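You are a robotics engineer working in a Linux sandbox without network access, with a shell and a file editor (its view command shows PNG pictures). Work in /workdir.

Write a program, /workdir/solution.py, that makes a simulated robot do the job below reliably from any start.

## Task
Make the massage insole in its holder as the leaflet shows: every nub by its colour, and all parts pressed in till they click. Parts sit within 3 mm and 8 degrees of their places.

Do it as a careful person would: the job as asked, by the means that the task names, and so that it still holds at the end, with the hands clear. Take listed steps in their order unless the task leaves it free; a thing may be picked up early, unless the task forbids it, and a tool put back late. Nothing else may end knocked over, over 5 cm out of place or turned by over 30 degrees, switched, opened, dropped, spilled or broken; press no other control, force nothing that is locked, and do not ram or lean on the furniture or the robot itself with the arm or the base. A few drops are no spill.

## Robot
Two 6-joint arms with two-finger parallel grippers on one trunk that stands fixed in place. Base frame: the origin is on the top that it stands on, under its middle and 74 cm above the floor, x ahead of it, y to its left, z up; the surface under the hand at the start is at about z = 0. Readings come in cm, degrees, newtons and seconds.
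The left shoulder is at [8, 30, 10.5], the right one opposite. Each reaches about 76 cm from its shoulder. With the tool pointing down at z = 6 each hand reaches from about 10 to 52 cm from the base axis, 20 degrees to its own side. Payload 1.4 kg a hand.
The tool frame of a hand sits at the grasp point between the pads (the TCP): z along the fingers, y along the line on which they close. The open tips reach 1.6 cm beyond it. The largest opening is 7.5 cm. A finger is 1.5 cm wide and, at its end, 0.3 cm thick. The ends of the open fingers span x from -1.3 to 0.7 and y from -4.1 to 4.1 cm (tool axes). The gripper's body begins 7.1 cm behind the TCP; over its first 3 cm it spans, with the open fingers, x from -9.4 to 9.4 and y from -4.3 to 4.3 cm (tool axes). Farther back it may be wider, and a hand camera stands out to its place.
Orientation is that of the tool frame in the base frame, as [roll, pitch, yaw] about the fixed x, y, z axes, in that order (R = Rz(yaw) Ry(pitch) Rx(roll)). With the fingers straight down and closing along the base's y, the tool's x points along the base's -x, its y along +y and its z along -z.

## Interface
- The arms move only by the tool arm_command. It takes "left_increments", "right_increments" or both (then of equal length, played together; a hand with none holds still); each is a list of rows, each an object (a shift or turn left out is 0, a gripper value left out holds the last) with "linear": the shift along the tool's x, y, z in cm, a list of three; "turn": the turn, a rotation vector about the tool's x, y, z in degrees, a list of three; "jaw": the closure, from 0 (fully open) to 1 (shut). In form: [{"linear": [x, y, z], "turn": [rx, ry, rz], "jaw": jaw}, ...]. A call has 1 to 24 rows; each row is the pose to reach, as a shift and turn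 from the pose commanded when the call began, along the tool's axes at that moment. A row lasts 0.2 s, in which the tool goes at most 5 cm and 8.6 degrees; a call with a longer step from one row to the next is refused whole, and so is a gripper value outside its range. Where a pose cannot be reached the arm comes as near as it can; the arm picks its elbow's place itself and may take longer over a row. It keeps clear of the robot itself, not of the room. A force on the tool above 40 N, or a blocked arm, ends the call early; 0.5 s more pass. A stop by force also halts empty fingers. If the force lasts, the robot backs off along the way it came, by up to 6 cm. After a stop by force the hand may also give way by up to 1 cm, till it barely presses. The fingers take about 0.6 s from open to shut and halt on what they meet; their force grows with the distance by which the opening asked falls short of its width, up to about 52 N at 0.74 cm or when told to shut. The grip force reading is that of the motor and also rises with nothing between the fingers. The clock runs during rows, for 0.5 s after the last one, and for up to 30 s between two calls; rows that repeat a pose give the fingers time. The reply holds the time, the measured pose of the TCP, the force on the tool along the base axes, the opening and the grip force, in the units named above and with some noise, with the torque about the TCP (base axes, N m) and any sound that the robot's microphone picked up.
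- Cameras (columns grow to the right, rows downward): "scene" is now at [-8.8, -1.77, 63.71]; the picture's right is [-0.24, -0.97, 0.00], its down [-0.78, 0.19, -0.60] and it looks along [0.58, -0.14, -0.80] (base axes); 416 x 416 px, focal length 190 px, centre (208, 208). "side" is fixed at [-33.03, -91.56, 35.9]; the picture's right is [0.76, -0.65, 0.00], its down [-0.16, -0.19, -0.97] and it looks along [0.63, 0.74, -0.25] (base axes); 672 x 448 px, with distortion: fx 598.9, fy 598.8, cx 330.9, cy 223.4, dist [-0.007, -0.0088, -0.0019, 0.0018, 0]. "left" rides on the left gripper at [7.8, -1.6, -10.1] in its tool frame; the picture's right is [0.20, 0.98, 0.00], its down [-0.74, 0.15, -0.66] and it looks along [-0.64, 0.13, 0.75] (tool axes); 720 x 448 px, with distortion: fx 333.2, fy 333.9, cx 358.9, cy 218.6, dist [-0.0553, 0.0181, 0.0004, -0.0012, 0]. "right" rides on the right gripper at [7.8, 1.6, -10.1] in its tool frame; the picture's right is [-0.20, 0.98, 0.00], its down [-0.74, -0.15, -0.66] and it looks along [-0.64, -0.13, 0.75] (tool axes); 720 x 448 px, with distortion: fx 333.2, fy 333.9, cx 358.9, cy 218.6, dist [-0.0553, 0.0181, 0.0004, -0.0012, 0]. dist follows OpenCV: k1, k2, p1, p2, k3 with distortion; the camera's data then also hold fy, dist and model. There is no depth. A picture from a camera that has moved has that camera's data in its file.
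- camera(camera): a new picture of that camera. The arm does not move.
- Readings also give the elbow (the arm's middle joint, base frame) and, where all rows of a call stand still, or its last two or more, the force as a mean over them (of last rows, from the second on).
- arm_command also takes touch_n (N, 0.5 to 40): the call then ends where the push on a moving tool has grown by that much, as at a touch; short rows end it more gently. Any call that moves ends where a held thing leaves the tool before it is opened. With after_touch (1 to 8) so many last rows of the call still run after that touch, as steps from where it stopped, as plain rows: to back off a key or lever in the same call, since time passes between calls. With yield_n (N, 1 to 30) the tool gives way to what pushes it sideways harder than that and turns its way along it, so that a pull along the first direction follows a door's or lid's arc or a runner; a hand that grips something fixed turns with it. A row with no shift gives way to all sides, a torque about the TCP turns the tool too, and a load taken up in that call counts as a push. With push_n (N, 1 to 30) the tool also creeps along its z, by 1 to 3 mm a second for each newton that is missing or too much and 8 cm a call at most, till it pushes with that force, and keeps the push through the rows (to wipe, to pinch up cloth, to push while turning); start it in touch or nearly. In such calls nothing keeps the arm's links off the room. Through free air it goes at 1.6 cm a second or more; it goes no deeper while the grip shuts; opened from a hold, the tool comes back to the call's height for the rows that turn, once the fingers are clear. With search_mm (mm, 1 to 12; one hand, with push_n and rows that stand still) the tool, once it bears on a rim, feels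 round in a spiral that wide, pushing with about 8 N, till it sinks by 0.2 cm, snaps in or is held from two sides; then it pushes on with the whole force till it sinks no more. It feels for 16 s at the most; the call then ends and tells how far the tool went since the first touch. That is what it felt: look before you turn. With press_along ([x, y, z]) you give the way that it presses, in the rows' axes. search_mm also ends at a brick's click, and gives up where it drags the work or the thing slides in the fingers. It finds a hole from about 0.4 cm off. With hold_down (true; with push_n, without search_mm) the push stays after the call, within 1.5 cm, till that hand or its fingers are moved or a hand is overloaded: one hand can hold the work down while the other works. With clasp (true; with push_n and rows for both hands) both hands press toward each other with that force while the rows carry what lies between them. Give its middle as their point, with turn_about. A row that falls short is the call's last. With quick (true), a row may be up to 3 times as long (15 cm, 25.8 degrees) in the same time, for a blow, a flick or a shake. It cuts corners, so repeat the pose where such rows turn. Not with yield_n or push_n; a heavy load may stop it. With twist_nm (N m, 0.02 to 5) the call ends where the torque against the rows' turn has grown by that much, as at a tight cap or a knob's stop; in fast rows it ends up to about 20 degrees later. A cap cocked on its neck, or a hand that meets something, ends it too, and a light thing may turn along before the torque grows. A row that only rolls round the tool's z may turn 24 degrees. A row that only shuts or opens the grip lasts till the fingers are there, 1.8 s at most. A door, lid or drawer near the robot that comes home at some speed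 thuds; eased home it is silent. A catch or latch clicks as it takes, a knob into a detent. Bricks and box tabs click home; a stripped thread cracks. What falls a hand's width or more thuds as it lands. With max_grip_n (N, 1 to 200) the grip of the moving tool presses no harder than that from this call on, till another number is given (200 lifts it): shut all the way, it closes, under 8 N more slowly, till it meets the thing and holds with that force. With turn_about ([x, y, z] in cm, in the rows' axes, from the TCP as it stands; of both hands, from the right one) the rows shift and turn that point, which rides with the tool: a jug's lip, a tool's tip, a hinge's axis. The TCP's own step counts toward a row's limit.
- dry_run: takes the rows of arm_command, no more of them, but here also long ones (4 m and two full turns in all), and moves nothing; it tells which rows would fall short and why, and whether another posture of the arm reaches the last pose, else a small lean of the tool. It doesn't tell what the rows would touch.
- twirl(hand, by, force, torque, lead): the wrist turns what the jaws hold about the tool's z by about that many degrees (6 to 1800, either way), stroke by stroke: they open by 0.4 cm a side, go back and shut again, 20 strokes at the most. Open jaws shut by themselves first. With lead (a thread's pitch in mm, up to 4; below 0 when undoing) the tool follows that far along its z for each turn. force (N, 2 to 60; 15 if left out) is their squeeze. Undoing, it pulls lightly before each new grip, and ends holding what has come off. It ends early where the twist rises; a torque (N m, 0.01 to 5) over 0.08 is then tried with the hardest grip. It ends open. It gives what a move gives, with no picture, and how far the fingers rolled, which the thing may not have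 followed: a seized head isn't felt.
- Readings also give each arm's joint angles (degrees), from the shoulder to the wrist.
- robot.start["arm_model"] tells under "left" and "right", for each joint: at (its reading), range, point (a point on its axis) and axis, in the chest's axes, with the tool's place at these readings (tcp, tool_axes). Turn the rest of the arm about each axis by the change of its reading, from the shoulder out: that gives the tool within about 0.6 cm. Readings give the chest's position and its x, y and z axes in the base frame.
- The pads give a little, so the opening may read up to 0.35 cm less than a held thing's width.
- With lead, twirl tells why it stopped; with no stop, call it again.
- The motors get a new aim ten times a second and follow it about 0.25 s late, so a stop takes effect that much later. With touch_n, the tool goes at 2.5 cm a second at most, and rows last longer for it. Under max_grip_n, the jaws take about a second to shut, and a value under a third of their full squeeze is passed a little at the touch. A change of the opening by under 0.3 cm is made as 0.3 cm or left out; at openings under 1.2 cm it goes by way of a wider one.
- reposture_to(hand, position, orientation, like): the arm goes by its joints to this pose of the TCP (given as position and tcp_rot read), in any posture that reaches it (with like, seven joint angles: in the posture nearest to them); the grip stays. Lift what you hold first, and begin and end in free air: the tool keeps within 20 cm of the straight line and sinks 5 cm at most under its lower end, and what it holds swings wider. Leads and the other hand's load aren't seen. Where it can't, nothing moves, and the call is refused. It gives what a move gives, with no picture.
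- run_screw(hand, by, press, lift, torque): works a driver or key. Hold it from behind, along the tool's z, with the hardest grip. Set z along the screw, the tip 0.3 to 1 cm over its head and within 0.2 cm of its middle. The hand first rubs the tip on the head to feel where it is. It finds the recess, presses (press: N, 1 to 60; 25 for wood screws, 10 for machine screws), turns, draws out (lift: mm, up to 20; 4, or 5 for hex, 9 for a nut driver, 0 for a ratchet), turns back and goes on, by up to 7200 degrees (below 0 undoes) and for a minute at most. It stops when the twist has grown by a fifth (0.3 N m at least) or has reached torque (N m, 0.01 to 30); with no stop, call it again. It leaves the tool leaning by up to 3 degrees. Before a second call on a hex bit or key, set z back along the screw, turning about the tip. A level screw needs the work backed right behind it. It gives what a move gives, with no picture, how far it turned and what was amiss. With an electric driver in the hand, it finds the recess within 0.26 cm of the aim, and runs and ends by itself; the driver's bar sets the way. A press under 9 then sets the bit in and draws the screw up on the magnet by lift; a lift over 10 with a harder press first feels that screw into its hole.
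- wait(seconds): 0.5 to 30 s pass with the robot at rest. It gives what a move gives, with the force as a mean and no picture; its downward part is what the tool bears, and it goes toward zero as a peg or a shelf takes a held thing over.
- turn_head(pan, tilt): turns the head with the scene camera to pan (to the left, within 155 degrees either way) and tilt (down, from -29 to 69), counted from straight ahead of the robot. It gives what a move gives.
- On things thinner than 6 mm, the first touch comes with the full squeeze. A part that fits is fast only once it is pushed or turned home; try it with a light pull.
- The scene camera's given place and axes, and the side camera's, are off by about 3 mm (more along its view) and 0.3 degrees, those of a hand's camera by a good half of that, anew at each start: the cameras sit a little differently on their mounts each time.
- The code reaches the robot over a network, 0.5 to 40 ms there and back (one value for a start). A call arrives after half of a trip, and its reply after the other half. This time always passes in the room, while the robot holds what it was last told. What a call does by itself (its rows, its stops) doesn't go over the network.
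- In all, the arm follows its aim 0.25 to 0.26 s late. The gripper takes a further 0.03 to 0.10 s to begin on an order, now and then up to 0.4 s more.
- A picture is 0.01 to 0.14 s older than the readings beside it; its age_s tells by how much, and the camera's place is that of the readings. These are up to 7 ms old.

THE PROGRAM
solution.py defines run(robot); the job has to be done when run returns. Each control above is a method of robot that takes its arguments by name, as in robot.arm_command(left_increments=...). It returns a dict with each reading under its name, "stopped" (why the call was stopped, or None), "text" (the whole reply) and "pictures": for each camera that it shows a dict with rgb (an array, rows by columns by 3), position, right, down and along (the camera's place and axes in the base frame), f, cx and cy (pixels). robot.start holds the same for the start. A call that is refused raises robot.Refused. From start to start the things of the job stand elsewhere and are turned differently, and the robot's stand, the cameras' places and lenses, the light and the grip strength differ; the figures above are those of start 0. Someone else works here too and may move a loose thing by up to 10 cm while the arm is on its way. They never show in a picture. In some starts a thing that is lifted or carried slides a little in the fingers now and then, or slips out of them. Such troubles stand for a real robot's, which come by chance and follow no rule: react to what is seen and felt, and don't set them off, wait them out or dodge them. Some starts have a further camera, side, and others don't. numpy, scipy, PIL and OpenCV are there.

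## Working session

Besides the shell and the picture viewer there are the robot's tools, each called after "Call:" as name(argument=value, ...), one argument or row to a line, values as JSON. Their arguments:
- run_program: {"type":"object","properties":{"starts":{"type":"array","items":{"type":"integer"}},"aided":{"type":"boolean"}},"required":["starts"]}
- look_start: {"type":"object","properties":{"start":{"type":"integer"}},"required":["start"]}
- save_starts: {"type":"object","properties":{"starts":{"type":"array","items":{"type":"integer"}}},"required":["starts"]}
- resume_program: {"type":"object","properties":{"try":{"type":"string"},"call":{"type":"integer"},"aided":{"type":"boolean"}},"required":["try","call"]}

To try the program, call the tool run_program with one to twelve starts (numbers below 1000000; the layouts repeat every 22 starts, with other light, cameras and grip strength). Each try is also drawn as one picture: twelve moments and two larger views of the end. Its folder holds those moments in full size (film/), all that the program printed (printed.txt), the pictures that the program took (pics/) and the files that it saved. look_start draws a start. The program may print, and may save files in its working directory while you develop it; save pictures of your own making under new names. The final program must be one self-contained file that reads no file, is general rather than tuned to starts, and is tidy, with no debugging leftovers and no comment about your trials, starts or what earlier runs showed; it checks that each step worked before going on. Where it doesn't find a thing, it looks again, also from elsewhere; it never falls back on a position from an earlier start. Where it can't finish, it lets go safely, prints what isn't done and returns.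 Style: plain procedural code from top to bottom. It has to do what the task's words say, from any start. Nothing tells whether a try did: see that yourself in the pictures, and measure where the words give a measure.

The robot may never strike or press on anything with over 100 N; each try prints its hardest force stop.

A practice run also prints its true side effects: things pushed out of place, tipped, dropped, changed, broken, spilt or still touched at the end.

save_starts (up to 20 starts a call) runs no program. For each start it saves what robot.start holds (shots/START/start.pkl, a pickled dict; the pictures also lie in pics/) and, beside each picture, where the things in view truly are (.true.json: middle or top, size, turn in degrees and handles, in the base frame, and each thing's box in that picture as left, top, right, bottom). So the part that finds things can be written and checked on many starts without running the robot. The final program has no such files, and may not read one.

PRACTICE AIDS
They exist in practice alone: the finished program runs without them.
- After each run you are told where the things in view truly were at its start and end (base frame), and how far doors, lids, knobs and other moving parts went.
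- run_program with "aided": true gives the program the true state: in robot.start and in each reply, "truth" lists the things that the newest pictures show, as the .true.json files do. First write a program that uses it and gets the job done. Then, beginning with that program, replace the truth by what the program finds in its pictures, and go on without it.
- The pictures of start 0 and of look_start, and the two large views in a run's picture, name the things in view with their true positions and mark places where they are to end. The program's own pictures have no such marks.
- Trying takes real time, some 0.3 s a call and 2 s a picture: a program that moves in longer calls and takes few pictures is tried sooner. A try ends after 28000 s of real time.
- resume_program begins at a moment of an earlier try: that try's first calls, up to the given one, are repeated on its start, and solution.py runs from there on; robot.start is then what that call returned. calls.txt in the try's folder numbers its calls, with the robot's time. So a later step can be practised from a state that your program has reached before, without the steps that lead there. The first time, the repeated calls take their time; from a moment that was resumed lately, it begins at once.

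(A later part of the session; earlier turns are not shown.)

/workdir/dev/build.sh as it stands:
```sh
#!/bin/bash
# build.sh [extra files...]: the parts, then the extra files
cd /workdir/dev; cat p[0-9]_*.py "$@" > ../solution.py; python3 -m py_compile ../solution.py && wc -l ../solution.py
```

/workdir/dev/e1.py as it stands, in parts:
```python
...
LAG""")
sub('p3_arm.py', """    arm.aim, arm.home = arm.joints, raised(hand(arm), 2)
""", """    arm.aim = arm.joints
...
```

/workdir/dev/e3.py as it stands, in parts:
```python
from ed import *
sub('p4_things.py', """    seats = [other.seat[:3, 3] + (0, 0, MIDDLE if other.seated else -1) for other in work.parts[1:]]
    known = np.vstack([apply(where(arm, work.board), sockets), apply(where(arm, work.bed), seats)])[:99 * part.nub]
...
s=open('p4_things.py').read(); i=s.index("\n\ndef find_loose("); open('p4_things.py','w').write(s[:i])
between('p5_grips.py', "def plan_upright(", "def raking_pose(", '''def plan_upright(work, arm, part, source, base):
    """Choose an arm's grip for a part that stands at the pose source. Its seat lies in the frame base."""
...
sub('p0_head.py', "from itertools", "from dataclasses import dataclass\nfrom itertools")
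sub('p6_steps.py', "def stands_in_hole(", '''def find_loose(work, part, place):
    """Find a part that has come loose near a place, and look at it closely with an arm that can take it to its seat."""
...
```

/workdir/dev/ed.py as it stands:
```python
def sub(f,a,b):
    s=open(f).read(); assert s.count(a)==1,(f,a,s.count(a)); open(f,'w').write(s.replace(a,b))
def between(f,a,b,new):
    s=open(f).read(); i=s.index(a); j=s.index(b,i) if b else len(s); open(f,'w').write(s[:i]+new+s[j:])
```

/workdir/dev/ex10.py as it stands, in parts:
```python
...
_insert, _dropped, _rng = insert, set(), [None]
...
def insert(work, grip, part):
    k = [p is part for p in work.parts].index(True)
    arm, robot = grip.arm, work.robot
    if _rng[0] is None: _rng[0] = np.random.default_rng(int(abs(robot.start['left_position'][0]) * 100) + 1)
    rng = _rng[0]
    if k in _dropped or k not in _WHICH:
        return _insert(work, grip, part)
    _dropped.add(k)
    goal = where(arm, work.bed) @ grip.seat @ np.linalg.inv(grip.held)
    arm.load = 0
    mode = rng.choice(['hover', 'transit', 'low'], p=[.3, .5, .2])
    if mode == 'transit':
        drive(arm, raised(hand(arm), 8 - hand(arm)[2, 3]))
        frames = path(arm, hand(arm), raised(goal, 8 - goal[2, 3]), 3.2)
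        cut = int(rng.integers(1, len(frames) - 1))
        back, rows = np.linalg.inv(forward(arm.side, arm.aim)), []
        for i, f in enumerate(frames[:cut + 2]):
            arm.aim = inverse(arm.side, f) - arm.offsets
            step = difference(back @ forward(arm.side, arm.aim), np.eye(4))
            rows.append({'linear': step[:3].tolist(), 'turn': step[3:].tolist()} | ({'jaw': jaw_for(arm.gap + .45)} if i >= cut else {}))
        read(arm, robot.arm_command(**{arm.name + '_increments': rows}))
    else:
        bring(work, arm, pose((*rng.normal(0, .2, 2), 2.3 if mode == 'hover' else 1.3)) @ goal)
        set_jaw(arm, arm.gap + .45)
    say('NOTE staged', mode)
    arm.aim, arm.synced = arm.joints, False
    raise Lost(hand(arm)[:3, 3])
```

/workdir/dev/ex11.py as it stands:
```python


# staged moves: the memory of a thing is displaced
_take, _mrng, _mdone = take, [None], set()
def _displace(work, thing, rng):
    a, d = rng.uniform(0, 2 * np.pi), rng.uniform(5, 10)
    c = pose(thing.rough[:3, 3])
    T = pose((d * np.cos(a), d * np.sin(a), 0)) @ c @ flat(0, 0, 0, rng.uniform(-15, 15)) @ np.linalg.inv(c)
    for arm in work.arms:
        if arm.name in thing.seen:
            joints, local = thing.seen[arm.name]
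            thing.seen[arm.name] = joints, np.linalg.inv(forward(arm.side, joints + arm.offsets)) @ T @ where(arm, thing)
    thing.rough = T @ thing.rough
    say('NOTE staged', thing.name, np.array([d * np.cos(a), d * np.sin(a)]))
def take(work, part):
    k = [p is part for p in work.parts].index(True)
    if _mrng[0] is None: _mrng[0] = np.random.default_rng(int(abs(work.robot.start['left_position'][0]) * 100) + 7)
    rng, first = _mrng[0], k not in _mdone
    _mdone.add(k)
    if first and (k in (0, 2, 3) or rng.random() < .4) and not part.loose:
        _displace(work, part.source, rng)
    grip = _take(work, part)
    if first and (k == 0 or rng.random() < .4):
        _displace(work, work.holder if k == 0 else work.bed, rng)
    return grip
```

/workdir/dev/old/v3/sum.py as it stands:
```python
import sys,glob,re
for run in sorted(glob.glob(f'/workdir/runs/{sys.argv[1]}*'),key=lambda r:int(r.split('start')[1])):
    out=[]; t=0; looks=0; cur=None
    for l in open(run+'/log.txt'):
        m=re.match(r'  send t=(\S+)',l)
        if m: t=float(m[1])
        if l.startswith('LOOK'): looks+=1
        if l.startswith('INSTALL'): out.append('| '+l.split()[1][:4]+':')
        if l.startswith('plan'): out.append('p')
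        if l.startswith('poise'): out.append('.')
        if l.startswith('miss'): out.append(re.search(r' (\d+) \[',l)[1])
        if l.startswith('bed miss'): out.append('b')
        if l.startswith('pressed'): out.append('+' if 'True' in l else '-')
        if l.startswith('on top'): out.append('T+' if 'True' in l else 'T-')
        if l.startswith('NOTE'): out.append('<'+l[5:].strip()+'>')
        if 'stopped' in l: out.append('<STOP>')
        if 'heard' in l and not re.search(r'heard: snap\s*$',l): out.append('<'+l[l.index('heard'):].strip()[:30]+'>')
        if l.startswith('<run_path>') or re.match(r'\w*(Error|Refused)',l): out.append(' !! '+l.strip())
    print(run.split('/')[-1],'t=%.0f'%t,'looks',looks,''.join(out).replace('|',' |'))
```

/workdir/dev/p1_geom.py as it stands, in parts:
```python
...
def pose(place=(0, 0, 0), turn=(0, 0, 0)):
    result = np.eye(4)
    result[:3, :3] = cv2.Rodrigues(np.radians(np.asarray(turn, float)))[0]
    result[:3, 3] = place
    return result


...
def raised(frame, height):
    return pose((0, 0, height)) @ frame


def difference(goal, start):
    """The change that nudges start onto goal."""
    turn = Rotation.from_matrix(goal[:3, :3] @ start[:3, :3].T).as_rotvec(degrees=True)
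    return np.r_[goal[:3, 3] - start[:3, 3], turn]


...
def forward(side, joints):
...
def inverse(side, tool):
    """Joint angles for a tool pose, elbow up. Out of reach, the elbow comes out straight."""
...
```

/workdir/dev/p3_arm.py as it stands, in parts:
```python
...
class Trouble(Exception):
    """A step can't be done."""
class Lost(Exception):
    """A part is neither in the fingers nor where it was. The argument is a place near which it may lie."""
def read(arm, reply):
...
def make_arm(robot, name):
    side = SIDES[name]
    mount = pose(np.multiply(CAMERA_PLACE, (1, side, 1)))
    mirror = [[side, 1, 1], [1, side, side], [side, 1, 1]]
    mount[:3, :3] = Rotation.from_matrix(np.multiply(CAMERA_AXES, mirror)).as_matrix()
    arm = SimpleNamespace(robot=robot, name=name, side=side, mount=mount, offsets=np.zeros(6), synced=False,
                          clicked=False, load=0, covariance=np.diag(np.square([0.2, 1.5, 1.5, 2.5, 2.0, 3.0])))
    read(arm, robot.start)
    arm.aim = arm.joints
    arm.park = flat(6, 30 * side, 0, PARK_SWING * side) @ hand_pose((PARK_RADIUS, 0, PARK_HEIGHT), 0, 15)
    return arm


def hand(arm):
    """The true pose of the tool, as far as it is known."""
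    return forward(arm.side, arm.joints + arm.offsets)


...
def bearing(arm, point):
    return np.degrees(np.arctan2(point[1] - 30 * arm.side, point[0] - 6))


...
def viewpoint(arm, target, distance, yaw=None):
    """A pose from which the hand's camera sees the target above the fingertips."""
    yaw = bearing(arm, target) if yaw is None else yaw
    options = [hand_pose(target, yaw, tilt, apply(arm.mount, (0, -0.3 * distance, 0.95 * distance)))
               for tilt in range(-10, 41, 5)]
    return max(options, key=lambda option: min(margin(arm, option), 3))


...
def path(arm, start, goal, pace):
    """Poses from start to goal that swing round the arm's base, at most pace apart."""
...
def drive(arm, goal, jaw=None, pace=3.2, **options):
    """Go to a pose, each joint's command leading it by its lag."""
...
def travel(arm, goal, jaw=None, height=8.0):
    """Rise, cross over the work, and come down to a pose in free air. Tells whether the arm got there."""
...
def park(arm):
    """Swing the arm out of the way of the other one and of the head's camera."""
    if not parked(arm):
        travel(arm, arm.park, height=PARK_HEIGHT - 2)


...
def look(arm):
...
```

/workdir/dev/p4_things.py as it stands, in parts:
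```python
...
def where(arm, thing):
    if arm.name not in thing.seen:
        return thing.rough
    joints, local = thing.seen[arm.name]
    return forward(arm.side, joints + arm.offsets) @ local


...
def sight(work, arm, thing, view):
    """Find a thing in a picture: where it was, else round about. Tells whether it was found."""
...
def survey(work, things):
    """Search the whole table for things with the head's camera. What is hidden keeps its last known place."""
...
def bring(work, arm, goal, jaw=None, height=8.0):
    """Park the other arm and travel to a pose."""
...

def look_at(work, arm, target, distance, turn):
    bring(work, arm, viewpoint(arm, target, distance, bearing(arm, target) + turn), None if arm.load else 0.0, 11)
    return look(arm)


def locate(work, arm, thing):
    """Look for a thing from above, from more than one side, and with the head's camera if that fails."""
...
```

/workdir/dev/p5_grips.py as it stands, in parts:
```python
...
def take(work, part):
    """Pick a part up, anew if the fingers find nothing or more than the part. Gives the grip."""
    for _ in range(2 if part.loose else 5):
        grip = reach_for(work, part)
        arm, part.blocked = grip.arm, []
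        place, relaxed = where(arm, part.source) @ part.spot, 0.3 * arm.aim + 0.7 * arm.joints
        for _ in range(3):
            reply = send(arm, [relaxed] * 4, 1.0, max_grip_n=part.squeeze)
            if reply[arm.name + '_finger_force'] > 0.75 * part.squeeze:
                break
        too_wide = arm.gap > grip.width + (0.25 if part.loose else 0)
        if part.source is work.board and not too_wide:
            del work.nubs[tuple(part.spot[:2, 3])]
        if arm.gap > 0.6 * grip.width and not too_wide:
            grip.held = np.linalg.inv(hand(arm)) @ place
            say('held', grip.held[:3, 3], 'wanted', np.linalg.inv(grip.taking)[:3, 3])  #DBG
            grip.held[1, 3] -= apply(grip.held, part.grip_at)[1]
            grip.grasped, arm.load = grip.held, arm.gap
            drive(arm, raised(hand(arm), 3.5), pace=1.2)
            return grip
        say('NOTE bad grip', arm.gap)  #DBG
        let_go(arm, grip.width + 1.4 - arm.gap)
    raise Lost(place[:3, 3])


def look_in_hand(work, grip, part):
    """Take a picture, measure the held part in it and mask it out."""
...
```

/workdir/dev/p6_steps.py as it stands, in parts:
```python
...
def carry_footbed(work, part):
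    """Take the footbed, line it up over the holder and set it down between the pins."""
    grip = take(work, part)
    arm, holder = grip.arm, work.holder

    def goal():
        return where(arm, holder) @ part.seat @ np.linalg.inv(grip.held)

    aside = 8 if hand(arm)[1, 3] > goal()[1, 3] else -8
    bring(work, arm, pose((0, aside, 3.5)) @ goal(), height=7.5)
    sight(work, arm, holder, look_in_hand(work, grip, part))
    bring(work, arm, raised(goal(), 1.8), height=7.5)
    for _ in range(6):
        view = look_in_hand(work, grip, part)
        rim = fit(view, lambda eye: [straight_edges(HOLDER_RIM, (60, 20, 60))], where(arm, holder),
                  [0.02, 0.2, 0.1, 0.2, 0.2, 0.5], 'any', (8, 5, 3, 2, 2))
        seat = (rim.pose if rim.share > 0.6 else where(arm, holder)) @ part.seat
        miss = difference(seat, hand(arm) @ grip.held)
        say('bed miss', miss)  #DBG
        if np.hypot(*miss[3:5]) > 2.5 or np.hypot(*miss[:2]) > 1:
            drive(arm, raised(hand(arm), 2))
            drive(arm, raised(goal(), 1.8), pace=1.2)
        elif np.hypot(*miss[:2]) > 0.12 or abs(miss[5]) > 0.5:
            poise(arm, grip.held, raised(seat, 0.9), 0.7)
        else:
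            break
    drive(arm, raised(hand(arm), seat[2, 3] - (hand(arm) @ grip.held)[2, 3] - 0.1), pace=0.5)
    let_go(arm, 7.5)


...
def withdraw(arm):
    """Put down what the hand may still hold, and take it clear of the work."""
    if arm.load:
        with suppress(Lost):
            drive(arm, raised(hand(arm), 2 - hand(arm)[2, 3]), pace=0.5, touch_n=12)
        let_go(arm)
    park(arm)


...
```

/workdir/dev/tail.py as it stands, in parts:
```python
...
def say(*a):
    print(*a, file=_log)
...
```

```bash
cd /workdir/dev; python3 - <<'E'
from ed import *
sub('p6_steps.py','''    aside = 8 if hand(arm)[1, 3] > goal()[1, 3] else -8
    bring(work, arm, pose((0, aside, 3.5)) @ goal(), height=7.5)
    sight(work, arm, holder, look_in_hand(work, grip, part))
''','''    aside = 8 if hand(arm)[1, 3] > goal()[1, 3] else -8
    for _ in range(3):
        bring(work, arm, pose((0, aside, 3.5)) @ goal(), height=7.5)
        if sight(work, arm, holder, look_in_hand(work, grip, part)):
            break
        park(arm)
        survey(work, [holder])
    else:
        raise Trouble('the holder is not to be found')
''')
E
./build.sh tail.py ex11.py
```

```text
1458 ../solution.py
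```

Call:
run_program(
  starts=[0,1,2,7,13,15],
)

```text
start 0: the program ran to its end; ended at 546 s after 386 calls; force stops 0; side effects: none; picture: runs/026_start0/film.png
truly, at the start (base frame, cm): insole holder middle [31.5, -19.1, 1.5], turned -87.0 degrees; moulded footbed middle [30.6, 7.5, 2.1], turned -93.0 degrees; heel cushion middle [24.3, 20.7, 1.9], turned -93.0 degrees; arch support middle [36.3, 20.0, 2.1], turned -93.0 degrees; black massage nub middle [26.2, -33.5, 2.1], turned -89.0 degrees; yellow massage nub middle [38.2, -33.4, 2.1], turned -89.0 degrees; blue massage nub middle [20.2, -33.6, 2.1], turned -89.0 degrees; black massage nub middle [32.3, -39.4, 2.1], turned -89.0 degrees; yellow massage nub middle [26.3, -39.5, 2.1], turned -89.0 degrees; yellow massage nub middle [20.3, -39.6, 2.1], turned -89.0 degrees; blue massage nub middle [32.3, -45.4, 2.1], turned -89.0 degrees; blue massage nub middle [26.3, -45.5, 2.1], turned -89.0 degrees; black massage nub middle [20.3, -45.6, 2.1], turned -89.0 degrees; black massage nub middle [32.2, -33.4, 2.1], turned -89.0 degrees; footbed board middle [30.9, 13.3, 0.9], turned -93.0 degrees; work t-shirt middle [30.2, 48.2, 4.8], its own corners (two of the hem, then the upper outer ends) [[31.1, 38.8, 0.8], [28.3, 49.2, 0.6], [43.1, 40.1, 1.6], [24.3, 41.3, 0.5]], the middle of its top edge [33.5, 59.2, 0.8], 12% lying open
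truly, at the end (base frame, cm): insole holder middle [31.5, -19.1, 1.5], turned -87.0 degrees; moulded footbed middle [31.5, -19.8, 2.4], turned -87.0 degrees; heel cushion middle [21.6, -19.4, 2.9], turned -101.0 degrees; arch support middle [29.0, -19.9, 3.1], turned -88.0 degrees; black massage nub middle [39.3, -19.3, 3.1], turned -42.0 degrees; yellow massage nub middle [42.0, -20.5, 3.1], turned -70.0 degrees; blue massage nub middle [35.8, -22.7, 3.1], turned 4.0 degrees; black massage nub middle [33.3, -19.9, 3.1], turned -57.0 degrees; yellow massage nub middle [39.0, -22.3, 3.1], turned -42.0 degrees; yellow massage nub middle [35.7, -16.8, 3.1], turned 33.0 degrees; blue massage nub middle [38.8, -16.3, 3.1], turned -26.0 degrees; blue massage nub middle [36.3, -19.7, 3.1], turned -41.0 degrees; black massage nub middle [25.1, -19.4, 3.1], turned -11.0 degrees; black massage nub middle [42.0, -17.5, 3.1], turned -71.0 degrees; work t-shirt middle [30.2, 48.2, 4.8], its own corners (two of the hem, then the upper outer ends) [[31.1, 38.8, 0.8], [28.3, 49.2, 0.6], [43.1, 40.1, 1.6], [24.3, 41.3, 0.5]], the middle of its top edge [33.5, 59.2, 0.8], 12% lying open; laundry tub middle [32.5, 49.0, 4.3], turned 0.0 degrees

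start 1: the program ran to its end; ended at 482 s after 341 calls; force stops 0; side effects: none; picture: runs/026_start1/film.png
truly, at the start (base frame, cm): insole holder middle [32.0, 7.7, 1.5], turned -94.0 degrees; moulded footbed middle [31.8, 26.6, 2.1], turned -88.0 degrees; heel cushion middle [24.2, 39.2, 1.9], turned -88.0 degrees; arch support middle [36.2, 39.6, 2.1], turned -88.0 degrees; black massage nub middle [27.9, -15.5, 2.1], turned -92.0 degrees; yellow massage nub middle [39.9, -16.0, 2.1], turned -92.0 degrees; blue massage nub middle [21.9, -15.3, 2.1], turned -92.0 degrees; black massage nub middle [33.7, -21.7, 2.1], turned -92.0 degrees; yellow massage nub middle [27.7, -21.5, 2.1], turned -92.0 degrees; yellow massage nub middle [21.7, -21.3, 2.1], turned -92.0 degrees; blue massage nub middle [33.5, -27.7, 2.1], turned -92.0 degrees; blue massage nub middle [27.5, -27.5, 2.1], turned -92.0 degrees; black massage nub middle [21.5, -27.3, 2.1], turned -92.0 degrees; black massage nub middle [33.9, -15.7, 2.1], turned -92.0 degrees; footbed board middle [31.5, 32.4, 0.9], turned -88.0 degrees; nub board middle [30.6, -23.1, 0.9], turned -92.0 degrees
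truly, at the end (base frame, cm): insole holder middle [32.0, 7.7, 1.5], turned -94.0 degrees; moulded footbed middle [31.9, 6.9, 2.4], turned -94.0 degrees; heel cushion middle [22.2, 8.6, 2.9], turned -82.0 degrees; arch support middle [29.5, 7.2, 3.1], turned -94.0 degrees; black massage nub middle [33.7, 6.5, 3.1], turned -48.0 degrees; yellow massage nub middle [42.2, 4.8, 3.1], turned -79.0 degrees; blue massage nub middle [35.8, 3.5, 3.1], turned -79.0 degrees; black massage nub middle [25.6, 8.1, 3.1], turned -33.0 degrees; yellow massage nub middle [39.0, 3.4, 3.1], turned -79.0 degrees; yellow massage nub middle [36.5, 9.3, 3.1], turned -20.0 degrees; blue massage nub middle [39.7, 9.4, 3.1], turned -34.0 degrees; blue massage nub middle [36.7, 6.3, 3.1], turned -153.0 degrees; black massage nub middle [42.7, 7.8, 3.1], turned -4.0 degrees; black massage nub middle [39.7, 6.4, 3.1], turned -78.0 degrees; work t-shirt middle [30.2, 68.2, 4.8], its own corners (two of the hem, then the upper outer ends) [[31.1, 58.8, 0.8], [28.3, 69.2, 0.6], [43.1, 60.1, 1.6], [24.3, 61.3, 0.5]], the middle of its top edge [33.5, 79.2, 0.8], 12% lying open; laundry tub middle [32.5, 69.0, 4.3], turned 0.0 degrees

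start 2: the program ran to its end; ended at 607 s after 409 calls; force stops 0; side effects: none; picture: runs/026_start2/film.png
truly, at the start (base frame, cm): insole holder middle [36.6, 5.3, 1.5], turned -96.0 degrees; moulded footbed middle [36.1, 23.8, 2.1], turned -96.0 degrees; heel cushion middle [30.5, 37.3, 1.9], turned -96.0 degrees; arch support middle [42.4, 36.0, 2.1], turned -96.0 degrees; black massage nub middle [32.2, -13.8, 2.1], turned -100.0 degrees; yellow massage nub middle [44.0, -15.8, 2.1], turned -100.0 degrees; blue massage nub middle [26.3, -12.8, 2.1], turned -100.0 degrees; black massage nub middle [37.1, -20.7, 2.1], turned -100.0 degrees; yellow massage nub middle [31.2, -19.7, 2.1], turned -100.0 degrees; yellow massage nub middle [25.3, -18.7, 2.1], turned -100.0 degrees; blue massage nub middle [36.1, -26.6, 2.1], turned -100.0 degrees; blue massage nub middle [30.2, -25.6, 2.1], turned -100.0 degrees; black massage nub middle [24.2, -24.6, 2.1], turned -100.0 degrees; black massage nub middle [38.1, -14.8, 2.1], turned -100.0 degrees; footbed board middle [36.7, 29.6, 0.9], turned -96.0 degrees; nub board middle [33.9, -21.7, 0.9], turned -100.0 degrees
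truly, at the end (base frame, cm): insole holder middle [36.6, 5.3, 1.5], turned -96.0 degrees; moulded footbed middle [36.4, 4.5, 2.4], turned -96.0 degrees; heel cushion middle [26.7, 6.5, 2.9], turned -116.0 degrees; arch support middle [34.0, 4.8, 3.1], turned -96.0 degrees; black massage nub middle [38.2, 4.1, 3.1], turned -66.0 degrees; yellow massage nub middle [46.7, 2.1, 3.1], turned -80.0 degrees; blue massage nub middle [40.2, 0.9, 3.1], turned -36.0 degrees; black massage nub middle [30.2, 5.9, 3.1], turned -51.0 degrees; yellow massage nub middle [43.4, 0.8, 3.1], turned -80.0 degrees; yellow massage nub middle [41.0, 6.8, 3.1], turned -50.0 degrees; blue massage nub middle [44.2, 6.8, 3.1], turned -66.0 degrees; blue massage nub middle [41.2, 3.8, 3.1], turned -170.0 degrees; black massage nub middle [47.2, 5.1, 3.1], turned -36.0 degrees; black massage nub middle [44.2, 3.8, 3.1], turned -93.0 degrees; work t-shirt middle [35.2, 68.2, 4.8], its own corners (two of the hem, then the upper outer ends) [[36.1, 58.8, 0.8], [33.3, 69.2, 0.6], [48.1, 60.1, 1.6], [29.3, 61.3, 0.5]], the middle of its top edge [38.5, 79.2, 0.8], 12% lying open; laundry tub middle [37.5, 69.0, 4.3], turned 0.0 degrees

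start 7: the program ran to its end; ended at 443 s after 317 calls; force stops 0; side effects: none; picture: runs/026_start7/film.png
truly, at the start (base frame, cm): insole holder middle [32.8, -18.7, 1.5], turned -87.0 degrees; moulded footbed middle [29.9, 6.7, 2.1], turned -94.0 degrees; heel cushion middle [23.8, 20.0, 1.9], turned -94.0 degrees; arch support middle [35.8, 19.2, 2.1], turned -94.0 degrees; black massage nub middle [25.0, -35.8, 2.1], turned -84.0 degrees; yellow massage nub middle [36.9, -34.6, 2.1], turned -84.0 degrees; blue massage nub middle [19.0, -36.4, 2.1], turned -84.0 degrees; black massage nub middle [31.6, -41.2, 2.1], turned -84.0 degrees; yellow massage nub middle [25.6, -41.8, 2.1], turned -84.0 degrees; yellow massage nub middle [19.6, -42.4, 2.1], turned -84.0 degrees; blue massage nub middle [32.2, -47.1, 2.1], turned -84.0 degrees; blue massage nub middle [26.2, -47.7, 2.1], turned -84.0 degrees; black massage nub middle [20.2, -48.3, 2.1], turned -84.0 degrees; black massage nub middle [31.0, -35.2, 2.1], turned -84.0 degrees; nub board middle [28.7, -42.9, 0.9], turned -84.0 degrees; work t-shirt middle [30.2, 48.2, 4.8], its own corners (two of the hem, then the upper outer ends) [[31.1, 38.8, 0.8], [28.3, 49.2, 0.6], [43.1, 40.1, 1.6], [24.3, 41.3, 0.5]], the middle of its top edge [33.5, 59.2, 0.8], 12% lying open
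truly, at the end (base frame, cm): insole holder middle [32.8, -18.7, 1.5], turned -87.0 degrees; moulded footbed middle [32.8, -19.5, 2.4], turned -86.0 degrees; heel cushion middle [22.9, -19.1, 2.9], turned -91.0 degrees; arch support middle [30.4, -19.6, 3.1], turned -87.0 degrees; black massage nub middle [40.6, -18.9, 3.1], turned -56.0 degrees; yellow massage nub middle [43.3, -20.1, 3.1], turned -57.0 degrees; blue massage nub middle [37.2, -22.3, 3.1], turned 5.0 degrees; black massage nub middle [34.7, -19.6, 3.1], turned -41.0 degrees; yellow massage nub middle [40.3, -21.9, 3.1], turned -42.0 degrees; yellow massage nub middle [37.0, -16.4, 3.1], turned -11.0 degrees; blue massage nub middle [40.1, -15.9, 3.1], turned -42.0 degrees; blue massage nub middle [37.7, -19.3, 3.1], turned -26.0 degrees; black massage nub middle [26.4, -19.1, 3.1], turned -11.0 degrees; black massage nub middle [43.3, -17.0, 3.1], turned -56.0 degrees; work t-shirt middle [30.2, 48.2, 4.8], its own corners (two of the hem, then the upper outer ends) [[31.1, 38.8, 0.8], [28.3, 49.2, 0.6], [43.1, 40.1, 1.6], [24.3, 41.3, 0.5]], the middle of its top edge [33.5, 59.2, 0.8], 12% lying open; laundry tub middle [32.5, 49.0, 4.3], turned 0.0 degrees

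start 13: the program ran to its end; ended at 123 s after 82 calls; force stops 0; side effects: none; picture: runs/026_start13/film.png
truly, at the start (base frame, cm): insole holder middle [31.7, 7.9, 1.5], turned -104.0 degrees; moulded footbed middle [31.0, 26.6, 2.1], turned -92.0 degrees; heel cushion middle [24.3, 39.6, 1.9], turned -92.0 degrees; arch support middle [36.3, 39.2, 2.1], turned -92.0 degrees; black massage nub middle [25.9, -15.9, 2.1], turned -80.0 degrees; yellow massage nub middle [37.7, -13.8, 2.1], turned -80.0 degrees; blue massage nub middle [20.0, -16.9, 2.1], turned -80.0 degrees; black massage nub middle [32.9, -20.7, 2.1], turned -80.0 degrees; yellow massage nub middle [27.0, -21.8, 2.1], turned -80.0 degrees; yellow massage nub middle [21.0, -22.8, 2.1], turned -80.0 degrees; blue massage nub middle [33.9, -26.6, 2.1], turned -80.0 degrees; blue massage nub middle [28.0, -27.7, 2.1], turned -80.0 degrees; black massage nub middle [22.1, -28.7, 2.1], turned -80.0 degrees; black massage nub middle [31.8, -14.8, 2.1], turned -80.0 degrees; footbed board middle [31.1, 32.4, 0.9], turned -92.0 degrees; nub board middle [30.2, -22.7, 0.9], turned -80.0 degrees
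truly, at the end (base frame, cm): insole holder middle [31.7, 7.9, 1.5], turned -104.0 degrees; moulded footbed middle [31.7, 7.0, 2.4], turned -103.0 degrees; heel cushion middle [24.3, 39.6, 1.9], turned -92.0 degrees; arch support middle [36.3, 39.2, 2.1], turned -92.0 degrees; black massage nub middle [25.9, -15.9, 2.1], turned -80.0 degrees; yellow massage nub middle [37.7, -13.8, 2.1], turned -80.0 degrees; blue massage nub middle [20.0, -16.9, 2.1], turned -80.0 degrees; black massage nub middle [32.9, -20.7, 2.1], turned -80.0 degrees; yellow massage nub middle [27.0, -21.8, 2.1], turned -80.0 degrees; yellow massage nub middle [21.0, -22.8, 2.1], turned -80.0 degrees; blue massage nub middle [33.9, -26.6, 2.1], turned -80.0 degrees; blue massage nub middle [28.0, -27.7, 2.1], turned -80.0 degrees; black massage nub middle [25.6, 9.2, 3.1], turned -12.0 degrees; black massage nub middle [31.8, -14.8, 2.1], turned -80.0 degrees; work t-shirt middle [30.2, 68.2, 4.8], its own corners (two of the hem, then the upper outer ends) [[31.1, 58.8, 0.8], [28.3, 69.2, 0.6], [43.1, 60.1, 1.6], [24.3, 61.3, 0.5]], the middle of its top edge [33.5, 79.2, 0.8], 12% lying open; laundry tub middle [32.5, 69.0, 4.3], turned 0.0 degrees
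Stopped: the left arm is blocked. Not done: heel cushion, arch support, black nub, black nub, black nub, blue nub, blue nub, blue nub, yellow nub, yellow nub, yellow nub

start 15: the program ran to its end; ended at 90 s after 68 calls; force stops 0; side effects: none; picture: runs/026_start15/film.png
truly, at the start (base frame, cm): insole holder middle [30.7, -18.1, 1.5], turned -82.0 degrees; moulded footbed middle [31.8, 7.3, 2.1], turned -92.0 degrees; heel cushion middle [25.1, 20.3, 1.9], turned -92.0 degrees; arch support middle [37.1, 19.9, 2.1], turned -92.0 degrees; black massage nub middle [27.5, -34.8, 2.1], turned -96.0 degrees; yellow massage nub middle [39.4, -36.0, 2.1], turned -96.0 degrees; blue massage nub middle [21.5, -34.1, 2.1], turned -96.0 degrees; black massage nub middle [32.8, -41.3, 2.1], turned -96.0 degrees; yellow massage nub middle [26.9, -40.7, 2.1], turned -96.0 degrees; yellow massage nub middle [20.9, -40.1, 2.1], turned -96.0 degrees; blue massage nub middle [32.2, -47.3, 2.1], turned -96.0 degrees; blue massage nub middle [26.2, -46.7, 2.1], turned -96.0 degrees; black massage nub middle [20.3, -46.1, 2.1], turned -96.0 degrees; black massage nub middle [33.4, -35.4, 2.1], turned -96.0 degrees; footbed board middle [31.9, 13.1, 0.9], turned -92.0 degrees; work t-shirt middle [30.2, 48.2, 4.8], its own corners (two of the hem, then the upper outer ends) [[31.1, 38.8, 0.8], [28.3, 49.2, 0.6], [43.1, 40.1, 1.6], [24.3, 41.3, 0.5]], the middle of its top edge [33.5, 59.2, 0.8], 12% lying open
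truly, at the end (base frame, cm): insole holder middle [30.7, -18.1, 1.5], turned -82.0 degrees; moulded footbed middle [30.8, -18.8, 2.4], turned -82.0 degrees; heel cushion middle [25.1, 20.3, 1.9], turned -92.0 degrees; arch support middle [37.1, 19.9, 2.1], turned -92.0 degrees; black massage nub middle [27.5, -34.8, 2.1], turned -96.0 degrees; yellow massage nub middle [39.4, -36.0, 2.1], turned -96.0 degrees; blue massage nub middle [21.5, -34.1, 2.1], turned -96.0 degrees; black massage nub middle [32.8, -41.3, 2.1], turned -96.0 degrees; yellow massage nub middle [26.9, -40.7, 2.1], turned -96.0 degrees; yellow massage nub middle [20.9, -40.1, 2.1], turned -96.0 degrees; blue massage nub middle [32.2, -47.3, 2.1], turned -96.0 degrees; blue massage nub middle [26.2, -46.7, 2.1], turned -96.0 degrees; black massage nub middle [10.2, -34.2, 0.6], turned 16.0 degrees; black massage nub middle [33.4, -35.4, 2.1], turned -96.0 degrees; work t-shirt middle [30.2, 48.2, 4.8], its own corners (two of the hem, then the upper outer ends) [[31.1, 38.8, 0.8], [28.3, 49.2, 0.6], [43.1, 40.1, 1.6], [24.3, 41.3, 0.5]], the middle of its top edge [33.5, 59.2, 0.8], 12% lying open; laundry tub middle [32.5, 49.0, 4.3], turned 0.0 degrees
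Stopped: the right arm is blocked. Not done: black nub, heel cushion, arch support, black nub, black nub, black nub, blue nub, blue nub, blue nub, yellow nub, yellow nub, yellow nub
```

```bash
cd /workdir/dev; python3 sum.py 026 | sed 's/<lost in hand>/h/g; s/<slid[^>]*>/~/g; s/<moved[^>]*>/M/g'; tail -14 ../runs/026_start13/log.txt | cut -c1-330; echo; awk '/INSTALL/{f=1} f' ../runs/026_start15/log.txt | cut -c1-300
```

```text
026_start0 t=546 looks 90 <staged footbed [-8.04 -0.14]>ppMp<staged holder [ 4.82 -7.2 ]>b....b[0.13 0.38 0.31] | blac:pp0..1+ | heel:<staged heel cushion [ 6.55 -1.1 ]>ppMpp<staged footbed [-7.35  1.1 ]>M00.1....2...3+ | arch:<staged arch support [-5.88  6.03]>pMp<staged footbed [-6.5  -2.77]>M00..1+ | blac:ppp<staged footbed [-0.59  7.82]>M00..1+ | blac:pp<staged footbed [6.38 2.63]>M0...h1..2+ | blac:<staged nub board [-0.25 -5.02]>pMp<staged footbed [6.89 4.97]>M00...h1.2+ | blue:<staged nub board [-5.03  3.56]>pMp<staged footbed [6.36 3.33]>M0..1...2+ | blue:p0..1+ | blue:pp0...1+ | yell:p<staged footbed [ 5.58 -6.19]>M00..1+ | yell:pp<staged footbed [-6.43 -4.6 ]>M00....~1+ | yell:<staged nub board [-2.95 -4.13]>pMp0....1+
026_start1 t=482 looks 76 <staged footbed [0.18 6.09]>ppMp<staged holder [-0.68  5.85]>Mb.b.b[0.53 0.06 0.12] | blac:ppp0.1+ | heel:<staged heel cushion [-0.95  5.58]>pMp0....1+ | arch:<staged arch support [-4.62 -5.73]>pMp0...1+ | blac:p<staged footbed [-4.87 -5.64]>M0....1+ | blac:p0....1....2..3..4.5+ | blac:<staged nub board [-7.04  5.28]>pMp0.1+ | blue:p<staged footbed [2.99 4.21]>M00...1+ | blue:<staged nub board [ 6.62 -4.04]>ppMp<staged footbed [5.07 2.87]>M0....h1+ | blue:p<staged footbed [-2.18 -8.27]>M00....1....2+ | yell:p0....h1+ | yell:p<staged footbed [ 4.93 -2.48]>M00..h1+ | yell:p0.h1+
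026_start2 t=607 looks 91 <staged footbed [1.41 5.39]>ppMp<staged holder [0.43 9.22]>Mb..b....b[0.06 0.26 0.14] | blac:ppp<bad grip 1.3>p0...1+ | heel:<staged heel cushion [5.53 8.05]>pMp<staged footbed [ 3.62 -5.62]>0....1+ | arch:<staged arch support [-5.85  0.54]>pMp0....1..2+ | blac:pp0....1+ | blac:p<staged footbed [6.21 5.6 ]>M~0....h1+ | blac:<staged nub board [-3.01 -6.11]>ppMp0....1.h2+ | blue:<staged nub board [-4.94  5.72]>pMp0..1....2+ | blue:p<staged footbed [1.34 8.08]>M0....h1+ | blue:<staged nub board [5.11 7.37]>ppMpp0....1+ | yell:p<staged footbed [-1.09 -9.54]>M0....1....2...3.h4+ | yell:p0....h1+ | yell:p0....1.h2+
026_start7 t=443 looks 70 <staged footbed [5.13 3.66]>ppMp<staged holder [-4.13  5.07]>Mb[0.24 0.33 0.29] | blac:pp0.1+ | heel:<staged heel cushion [ 7.75 -0.89]>ppMp0..1+ | arch:<staged arch support [5.13 8.08]>pMp0...1+ | blac:p0....1+ | blac:p<staged footbed [ 5.17 -0.41]>hM0..1+ | blac:<staged nub board [2.7  6.69]>pMp0...1+ | blue:p<staged footbed [5.84 5.34]>M00..1+ | blue:p<staged footbed [3.27 6.56]>M00..1+ | blue:p0..1+ | yell:p0..1+ | yell:p<staged footbed [7.33 5.59]>M0..1+ | yell:<staged nub board [5.2  2.46]>ppMp<staged footbed [5.  5.8]>M0...1+
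026_start13 t=122 looks 17 <staged footbed [5.94 2.64]>ppMp<staged holder [6.52 2.95]>Mb..b...b....b[0.06 0.28 0.25] | blac:ppp0..1+ | heel:<staged heel cushion [-6.82 -5.57]>p<stopped the left arm is blocked><STOP>
026_start15 t=90 looks 11 <staged footbed [ 8.02 -3.88]>ppMp<staged holder [-4.73 -2.91]>~b[0.2  0.26 0.27] | blac:pp<staged footbed [-7.43 -3.16]><stopped the right arm is blocked><STOP>
  send t=108.3 right 29 None  at [ 25.3  -52.95  18.74] slack [-0.6  -0.72  0.32  0.56 -0.03 -0.38] F [1.7, -2.6, 2.6] gap 1.91 0.0  
  send t=111.3 left 11 None  at [11.9  31.89 17.01] slack [-1.7  -0.4  -0.61  0.45 -0.44 -1.23] F [0.6, 0.6, -2.6] gap 7.45 0.2  
  send t=113.0 left 5 0.0  at [11.79 31.98 14.88] slack [ 0.1   0.32  0.45  0.3   0.06 -0.21] F [-1.3, -1.2, -1.4] gap 7.45 0.1  
LOOK 17 left
  fit 17 green n 0 share 0.00 at [13.78 34.43  1.8 ] yaw 9.8 slant 0.0 moved [0. 0. 0. 0. 0. 0.] sd [ 1.    1.    0.25  0.5   0.5  30.  ]
  fit 17 green n 24 share 0.40 at [23.63 39.29  1.82] yaw 17.0 slant 0.1 moved [-1.16 -0.74  0.02 -0.01  0.08  7.29] sd [ 0.29  0.17  0.19  0.49  0.49 16.74]
  send t=114.8 left 9 0.0  at [12.77 30.59 18.29] slack [0. 0. 0. 0. 0. 0.] F [0.3, -0.8, -3.1] gap 7.45 0.1  left hand out of reach, approached as far as the arm can: row 5 (row 5: joint 4 at its end (1 is at the shoulder); short by 1.3 cm and 5.0 degrees)
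  send t=115.8 left 8 0.0  at [13.06 30.05 19.26] slack [0. 0. 0. 0. 0. 0.] F [-0.1, 0.3, -1.7] gap 7.45 0.1  left hand out of reach, approached as far as the arm can: row 2 (row 2: joint 4 at its end (1 is at the shoulder); short by 0.6 cm and 5.0 degrees)
  send t=116.6 left 8 0.0  at [13.14 29.97 19.52] slack [0. 0. 0. 0. 0. 0.] F [-0.3, -0.3, -2.7] gap 7.45 0.0  left hand out of reach, approached as far as the arm can: row 1 (row 1: joint 4 at its end (1 is at the shoulder); short by 0.7 cm and 2.0 degrees)
  send t=117.4 left 8 0.0  at [13.27 29.91 19.73] slack [0. 0. 0. 0. 0. 0.] F [-1.1, 0.1, -3.6] gap 7.45 0.0  left hand out of reach, approached as far as the arm can: row 1 (row 1: joint 4 at its end (1 is at the shoulder); short by 0.7 cm and 2.0 degrees)
  send t=118.2 left 8 0.0  at [13.41 29.89 19.96] slack [0. 0. 0. 0. 0. 0.] F [-1.0, -1.0, -2.1] gap 7.45 0.1  left hand out of reach, approached as far as the arm can: row 1 (row 1: joint 4 at its end (1 is at the shoulder); short by 0.6 cm and 2.0 degrees)
  send t=119.0 left 8 0.0  at [13.5  29.59 20.1 ] slack [0. 0. 0. 0. 0. 0.] F [-0.2, -0.1, -2.6] gap 7.45 0.0  left hand out of reach, approached as far as the arm can: row 1 (row 1: joint 4 at its end (1 is at the shoulder); short by 0.6 cm and 2.0 degrees)
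NOTE stopped the left arm is blocked
  send t=122.1 left 13 None  at [25.22 53.16 19.3 ] slack [ 0.21  0.23  0.31 -0.05 -0.06 -0.14] F [-1.7, -2.0, -1.4] gap 7.45 0.0  

INSTALL black nub
plan black nub upright right score 14.0 tilt 0 joints [-45.95   0.15 125.25  54.6   90.     5.05] [ 30.53  -1.09 124.06  57.04  90.     7.3 ]
  send t=58.5 right 10 0.0  at [ 25.18 -38.04  16.18] slack [-0.55 -0.64  0.61 -0.12 -0.16  0.11] F [-0.3, 0.4, -0.5] gap 7.47 0.1  
LOOK 9 right
  fit 9 any n 294 share 0.88 at [ 25.6  -41.1    2.07] yaw -6.3 slant 1.8 moved [ 0.35 -0.1   0.27 -1.29  1.23 -0.25] sd [0.   0.   0.01 0.08 0.08 0.03]
  learn right [-0.    0.55 -0.06  2.39  0.1   0.17] left over z 0.11 slant 1.18
plan black nub upright right score 14.0 tilt 0 joints [-50.83   0.34 125.06  54.6   90.    -1.26] [ 33.19  -1.04 124.01  57.04  90.    -5.04]
  send t=61.6 right 7 None  at [ 19.37 -46.56   7.8 ] slack [-0.37 -0.09  0.63 -0.22  0.25  0.48] F [-0.2, 0.5, 1.7] gap 7.47 0.1  
  send t=64.1 right 1 0.65  at [ 19.54 -46.39   5.79] slack [-0.42 -0.24  0.28  0.26 -0.08 -0.17] F [0.9, -1.5, -0.3] gap 2.98 0.0  
LOOK 10 right
  fit 10 any n 219 share 0.98 at [ 25.29 -40.67   1.88] yaw -4.2 slant 1.1 moved [-0.42  0.24 -0.02  0.27  0.18  0.32] sd [0.   0.   0.01 0.05 0.04 0.03]
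  learn right [-0.    0.43  0.19  2.17 -0.27 -0.83] left over z 0.07 slant 0.76
  send t=65.8 right 4 None  at [ 18.91 -46.18   3.55] slack [-0.37  0.13  0.26 -0.07  0.22 -0.7 ] F [1.4, -2.7, 1.3] gap 2.67 0.2  
  send t=66.5 right 1 None  at [ 18.82 -46.14   5.22] slack [-0.   -0.51 -0.83  0.38 -0.26 -0.24] F [-0.1, 1.0, -2.6] gap 2.67 0.1  
  send t=67.4 right 2 None  at [ 18.97 -46.2    3.93] slack [ 0.18  0.43  0.55 -0.55  0.33  0.35] F [-1.5, -0.1, 1.7] gap 2.67 0.1  
LOOK 11 right
  fit 11 any n 215 share 0.96 at [ 25.2  -40.4    1.85] yaw -3.1 slant 0.8 moved [-0.01  0.12 -0.01  0.08  0.13  0.17] sd [0.   0.   0.01 0.06 0.04 0.02]
  learn right [-0.01  0.35  0.35  2.   -0.49 -1.33] left over z 0.04 slant 0.59
  send t=69.1 right 4 1.0 {'max_grip_n': 35} at [ 19.01 -46.17   3.95] slack [ 0.07  0.14  0.32 -0.34  0.2   0.12] F [-0.7, -0.6, 3.1] gap 1.12 33.5  
held [0.16 0.04 2.02] wanted [0.1  0.   1.82]
  send t=70.5 right 4 None  at [ 19.02 -46.1    7.53] slack [-0.08 -0.5  -0.43  0.14  0.19 -0.03] F [0.0, -0.7, -0.8] gap 1.12 33.1  
NOTE staged footbed [-7.43 -3.16]
  send t=73.7 right 19 None  at [ 21.61 -27.11   7.24] slack [0. 0. 0. 0. 0. 0.] F [0.7, -1.1, 0.4] gap 1.12 33.7  right hand out of reach, approached as far as the arm can: row 13 (row 13: the arm would meet the robot's body; short by 0.5 cm and 2.0 degrees)
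  send t=74.4 right 7 None  at [ 21.6  -27.07   7.23] slack [0. 0. 0. 0. 0. 0.] F [0.9, -0.1, -0.4] gap 1.12 33.7  right hand out of reach, approached as far as the arm can: row 1 (row 1: the arm would meet the robot's body; short by 1.6 cm and 5.0 degrees)
  send t=75.1 right 7 None  at [ 21.6  -27.07   7.23] slack [0. 0. 0. 0. 0. 0.] F [1.3, -0.8, 1.7] gap 1.12 33.1  right hand out of reach, approached as far as the arm can: row 1 (row 1: the arm would meet the robot's body; short by 1.6 cm and 5.0 degrees)
  send t=76.1 right 2 None  at [ 21.4  -27.06  10.9 ] slack [-0.26 -0.17 -1.    0.39  0.07  0.44] F [-0.6, -1.4, -2.2] gap 1.12 33.4  
  send t=78.7 right 7 None  at [ 16.87 -21.77  11.  ] slack [-0.05 -0.31  0.56  0.3   0.01 -0.62] F [1.3, -0.1, 0.8] gap 1.12 33.1  
  send t=79.5 right 2 None  at [ 16.71 -21.9   10.29] slack [0. 0. 0. 0. 0. 0.] F [0.7, 0.7, 1.5] gap 1.12 33.8  right hand out of reach, approached as far as the arm can: row 1 (row 1: the arm would meet the robot's body; short by 1.2 cm and 1.0 degrees)
  send t=80.2 right 1 None  at [ 16.71 -21.91  10.28] slack [0. 0. 0. 0. 0. 0.] F [0.9, -0.3, 1.9] gap 1.12 33.1  right hand out of reach, approached as far as the arm can: row 1 (row 1: the arm would meet the robot's body; short by 3.6 cm and 1.0 degrees)
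  send t=81.0 right 1 None  at [ 16.7  -21.91  10.28] slack [0. 0. 0. 0. 0. 0.] F [0.5, 0.0, 1.3] gap 1.12 33.7  right hand out of reach, approached as far as the arm can: row 1 (row 1: the arm would meet the robot's body; short by 3.7 cm and 1.0 degrees)
NOTE stopped the right arm is blocked
  send t=81.7 right 18 None {'touch_n': 12} at [ 16.7  -21.91  10.28] slack [0. 0. 0. 0. 0. 0.] F [0.8, 0.4, 0.2] gap 1.12 34.0  right hand out of reach, approached as far as the arm can: row 1 (row 1: the arm would meet the robot's body; short by 0.6 cm and 0.0 degrees)
  send t=82.6 right 1 0.74  at [ 16.71 -21.93  10.28] slack [ 0.09  0.01 -0.   -0.01  0.02  0.08] F [0.2, 0.3, 0.4] gap 1.93 0.0  
  send t=84.2 right 5 None  at [ 16.6  -21.96  13.26] slack [-0.06  0.21 -0.55  0.14  0.11  0.25] F [0.2, -0.7, -1.6] gap 1.93 0.0  
  send t=85.1 right 2 None  at [ 16.49 -22.15  16.89] slack [ 0.22  0.6  -0.95  0.26  0.13  0.53] F [-1.2, -1.2, -3.4] gap 1.93 0.1  
  send t=90.2 right 19 None  at [ 25.07 -53.06  19.04] slack [ 0.01  0.76 -0.88  0.51  0.27  0.54] F [-1.1, 1.6, -1.7] gap 1.93 0.0  
```

```bash
cd /workdir/dev; python3 - <<'E'
from ed import *
sub('p4_things.py','''def look_at(work, arm, target, distance, turn):
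    bring(work, arm, viewpoint(arm, target, distance, bearing(arm, target) + turn), None if arm.load else 0.0, 11)
    return look(arm)
''','''def look_at(work, arm, target, distance, turn):
    """Take a picture of a place from above, or from as near to that viewpoint as the arm gets."""
    with suppress(Trouble):
        bring(work, arm, viewpoint(arm, target, distance, bearing(arm, target) + turn), None if arm.load else 0.0, 11)
    return look(arm)
''')
sub('p5_grips.py','grip.grasped, arm.load = grip.held, arm.gap','grip.grasped, arm.load, arm.taken_at = grip.held, arm.gap, hand(arm)')
sub('p3_arm.py','''synced=False,
                          clicked=False, load=0, covariance=np.diag(np.square([0.2, 1.5, 1.5, 2.5, 2.0, 3.0])))''','''synced=False,
                          covariance=np.diag(np.square([0.2, 1.5, 1.5, 2.5, 2.0, 3.0])),
                          clicked=False, load=0, taken_at=None)''')
sub('p6_steps.py','''    """Put down what the hand may still hold, and take it clear of the work."""
    if arm.load:
        with suppress(Lost):
            drive(arm, raised(hand(arm), 2 - hand(arm)[2, 3]), pace=0.5, touch_n=12)
''','''    """Put back what the hand may still hold, and take the hand clear of the work."""
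    if arm.load:
        with suppress(Lost):
            travel(arm, raised(arm.taken_at, 2.5))
            drive(arm, arm.taken_at, pace=0.5, touch_n=12)
''')
s=open('ex10.py').read()
s=s.replace("    if k in _dropped or k not in _WHICH:","    if k in _dropped or (k not in (2, 3) and rng.random() < .75):\n        _dropped.add(k)")
s+='''
_take = take
def take(work, part):
    grip = _take(work, part)
    if part is not work.parts[0] or 0 in _dropped:
        return grip
    _dropped.add(0)
    arm, robot = grip.arm, work.robot
    rng = np.random.default_rng(int(abs(robot.start['left_position'][0]) * 100) + 2)
    goal = where(arm, work.holder) @ part.seat @ np.linalg.inv(grip.held)
    drive(arm, raised(hand(arm), 7.5 - hand(arm)[2, 3]))
    arm.load = 0
    frames = path(arm, hand(arm), raised(goal, 7.5 - goal[2, 3]), 3.2)
    cut = int(rng.integers(0, len(frames) - 1))
    back, rows = np.linalg.inv(forward(arm.side, arm.aim)), []
    for i, f in enumerate(frames[:cut + 2]):
        arm.aim = inverse(arm.side, f) - arm.offsets
        step = difference(back @ forward(arm.side, arm.aim), np.eye(4))
        rows.append({'linear': step[:3].tolist(), 'turn': step[3:].tolist()} | ({'jaw': 0} if i >= cut else {}))
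    read(arm, robot.arm_command(**{arm.name + '_increments': rows}))
    say('NOTE staged bed', cut, len(frames))
    arm.aim, arm.synced = arm.joints, False
    raise Lost(hand(arm)[:3, 3])
'''
open('ex12.py','w').write(s)
E
./build.sh tail.py ex12.py
```

```text
1493 ../solution.py
```

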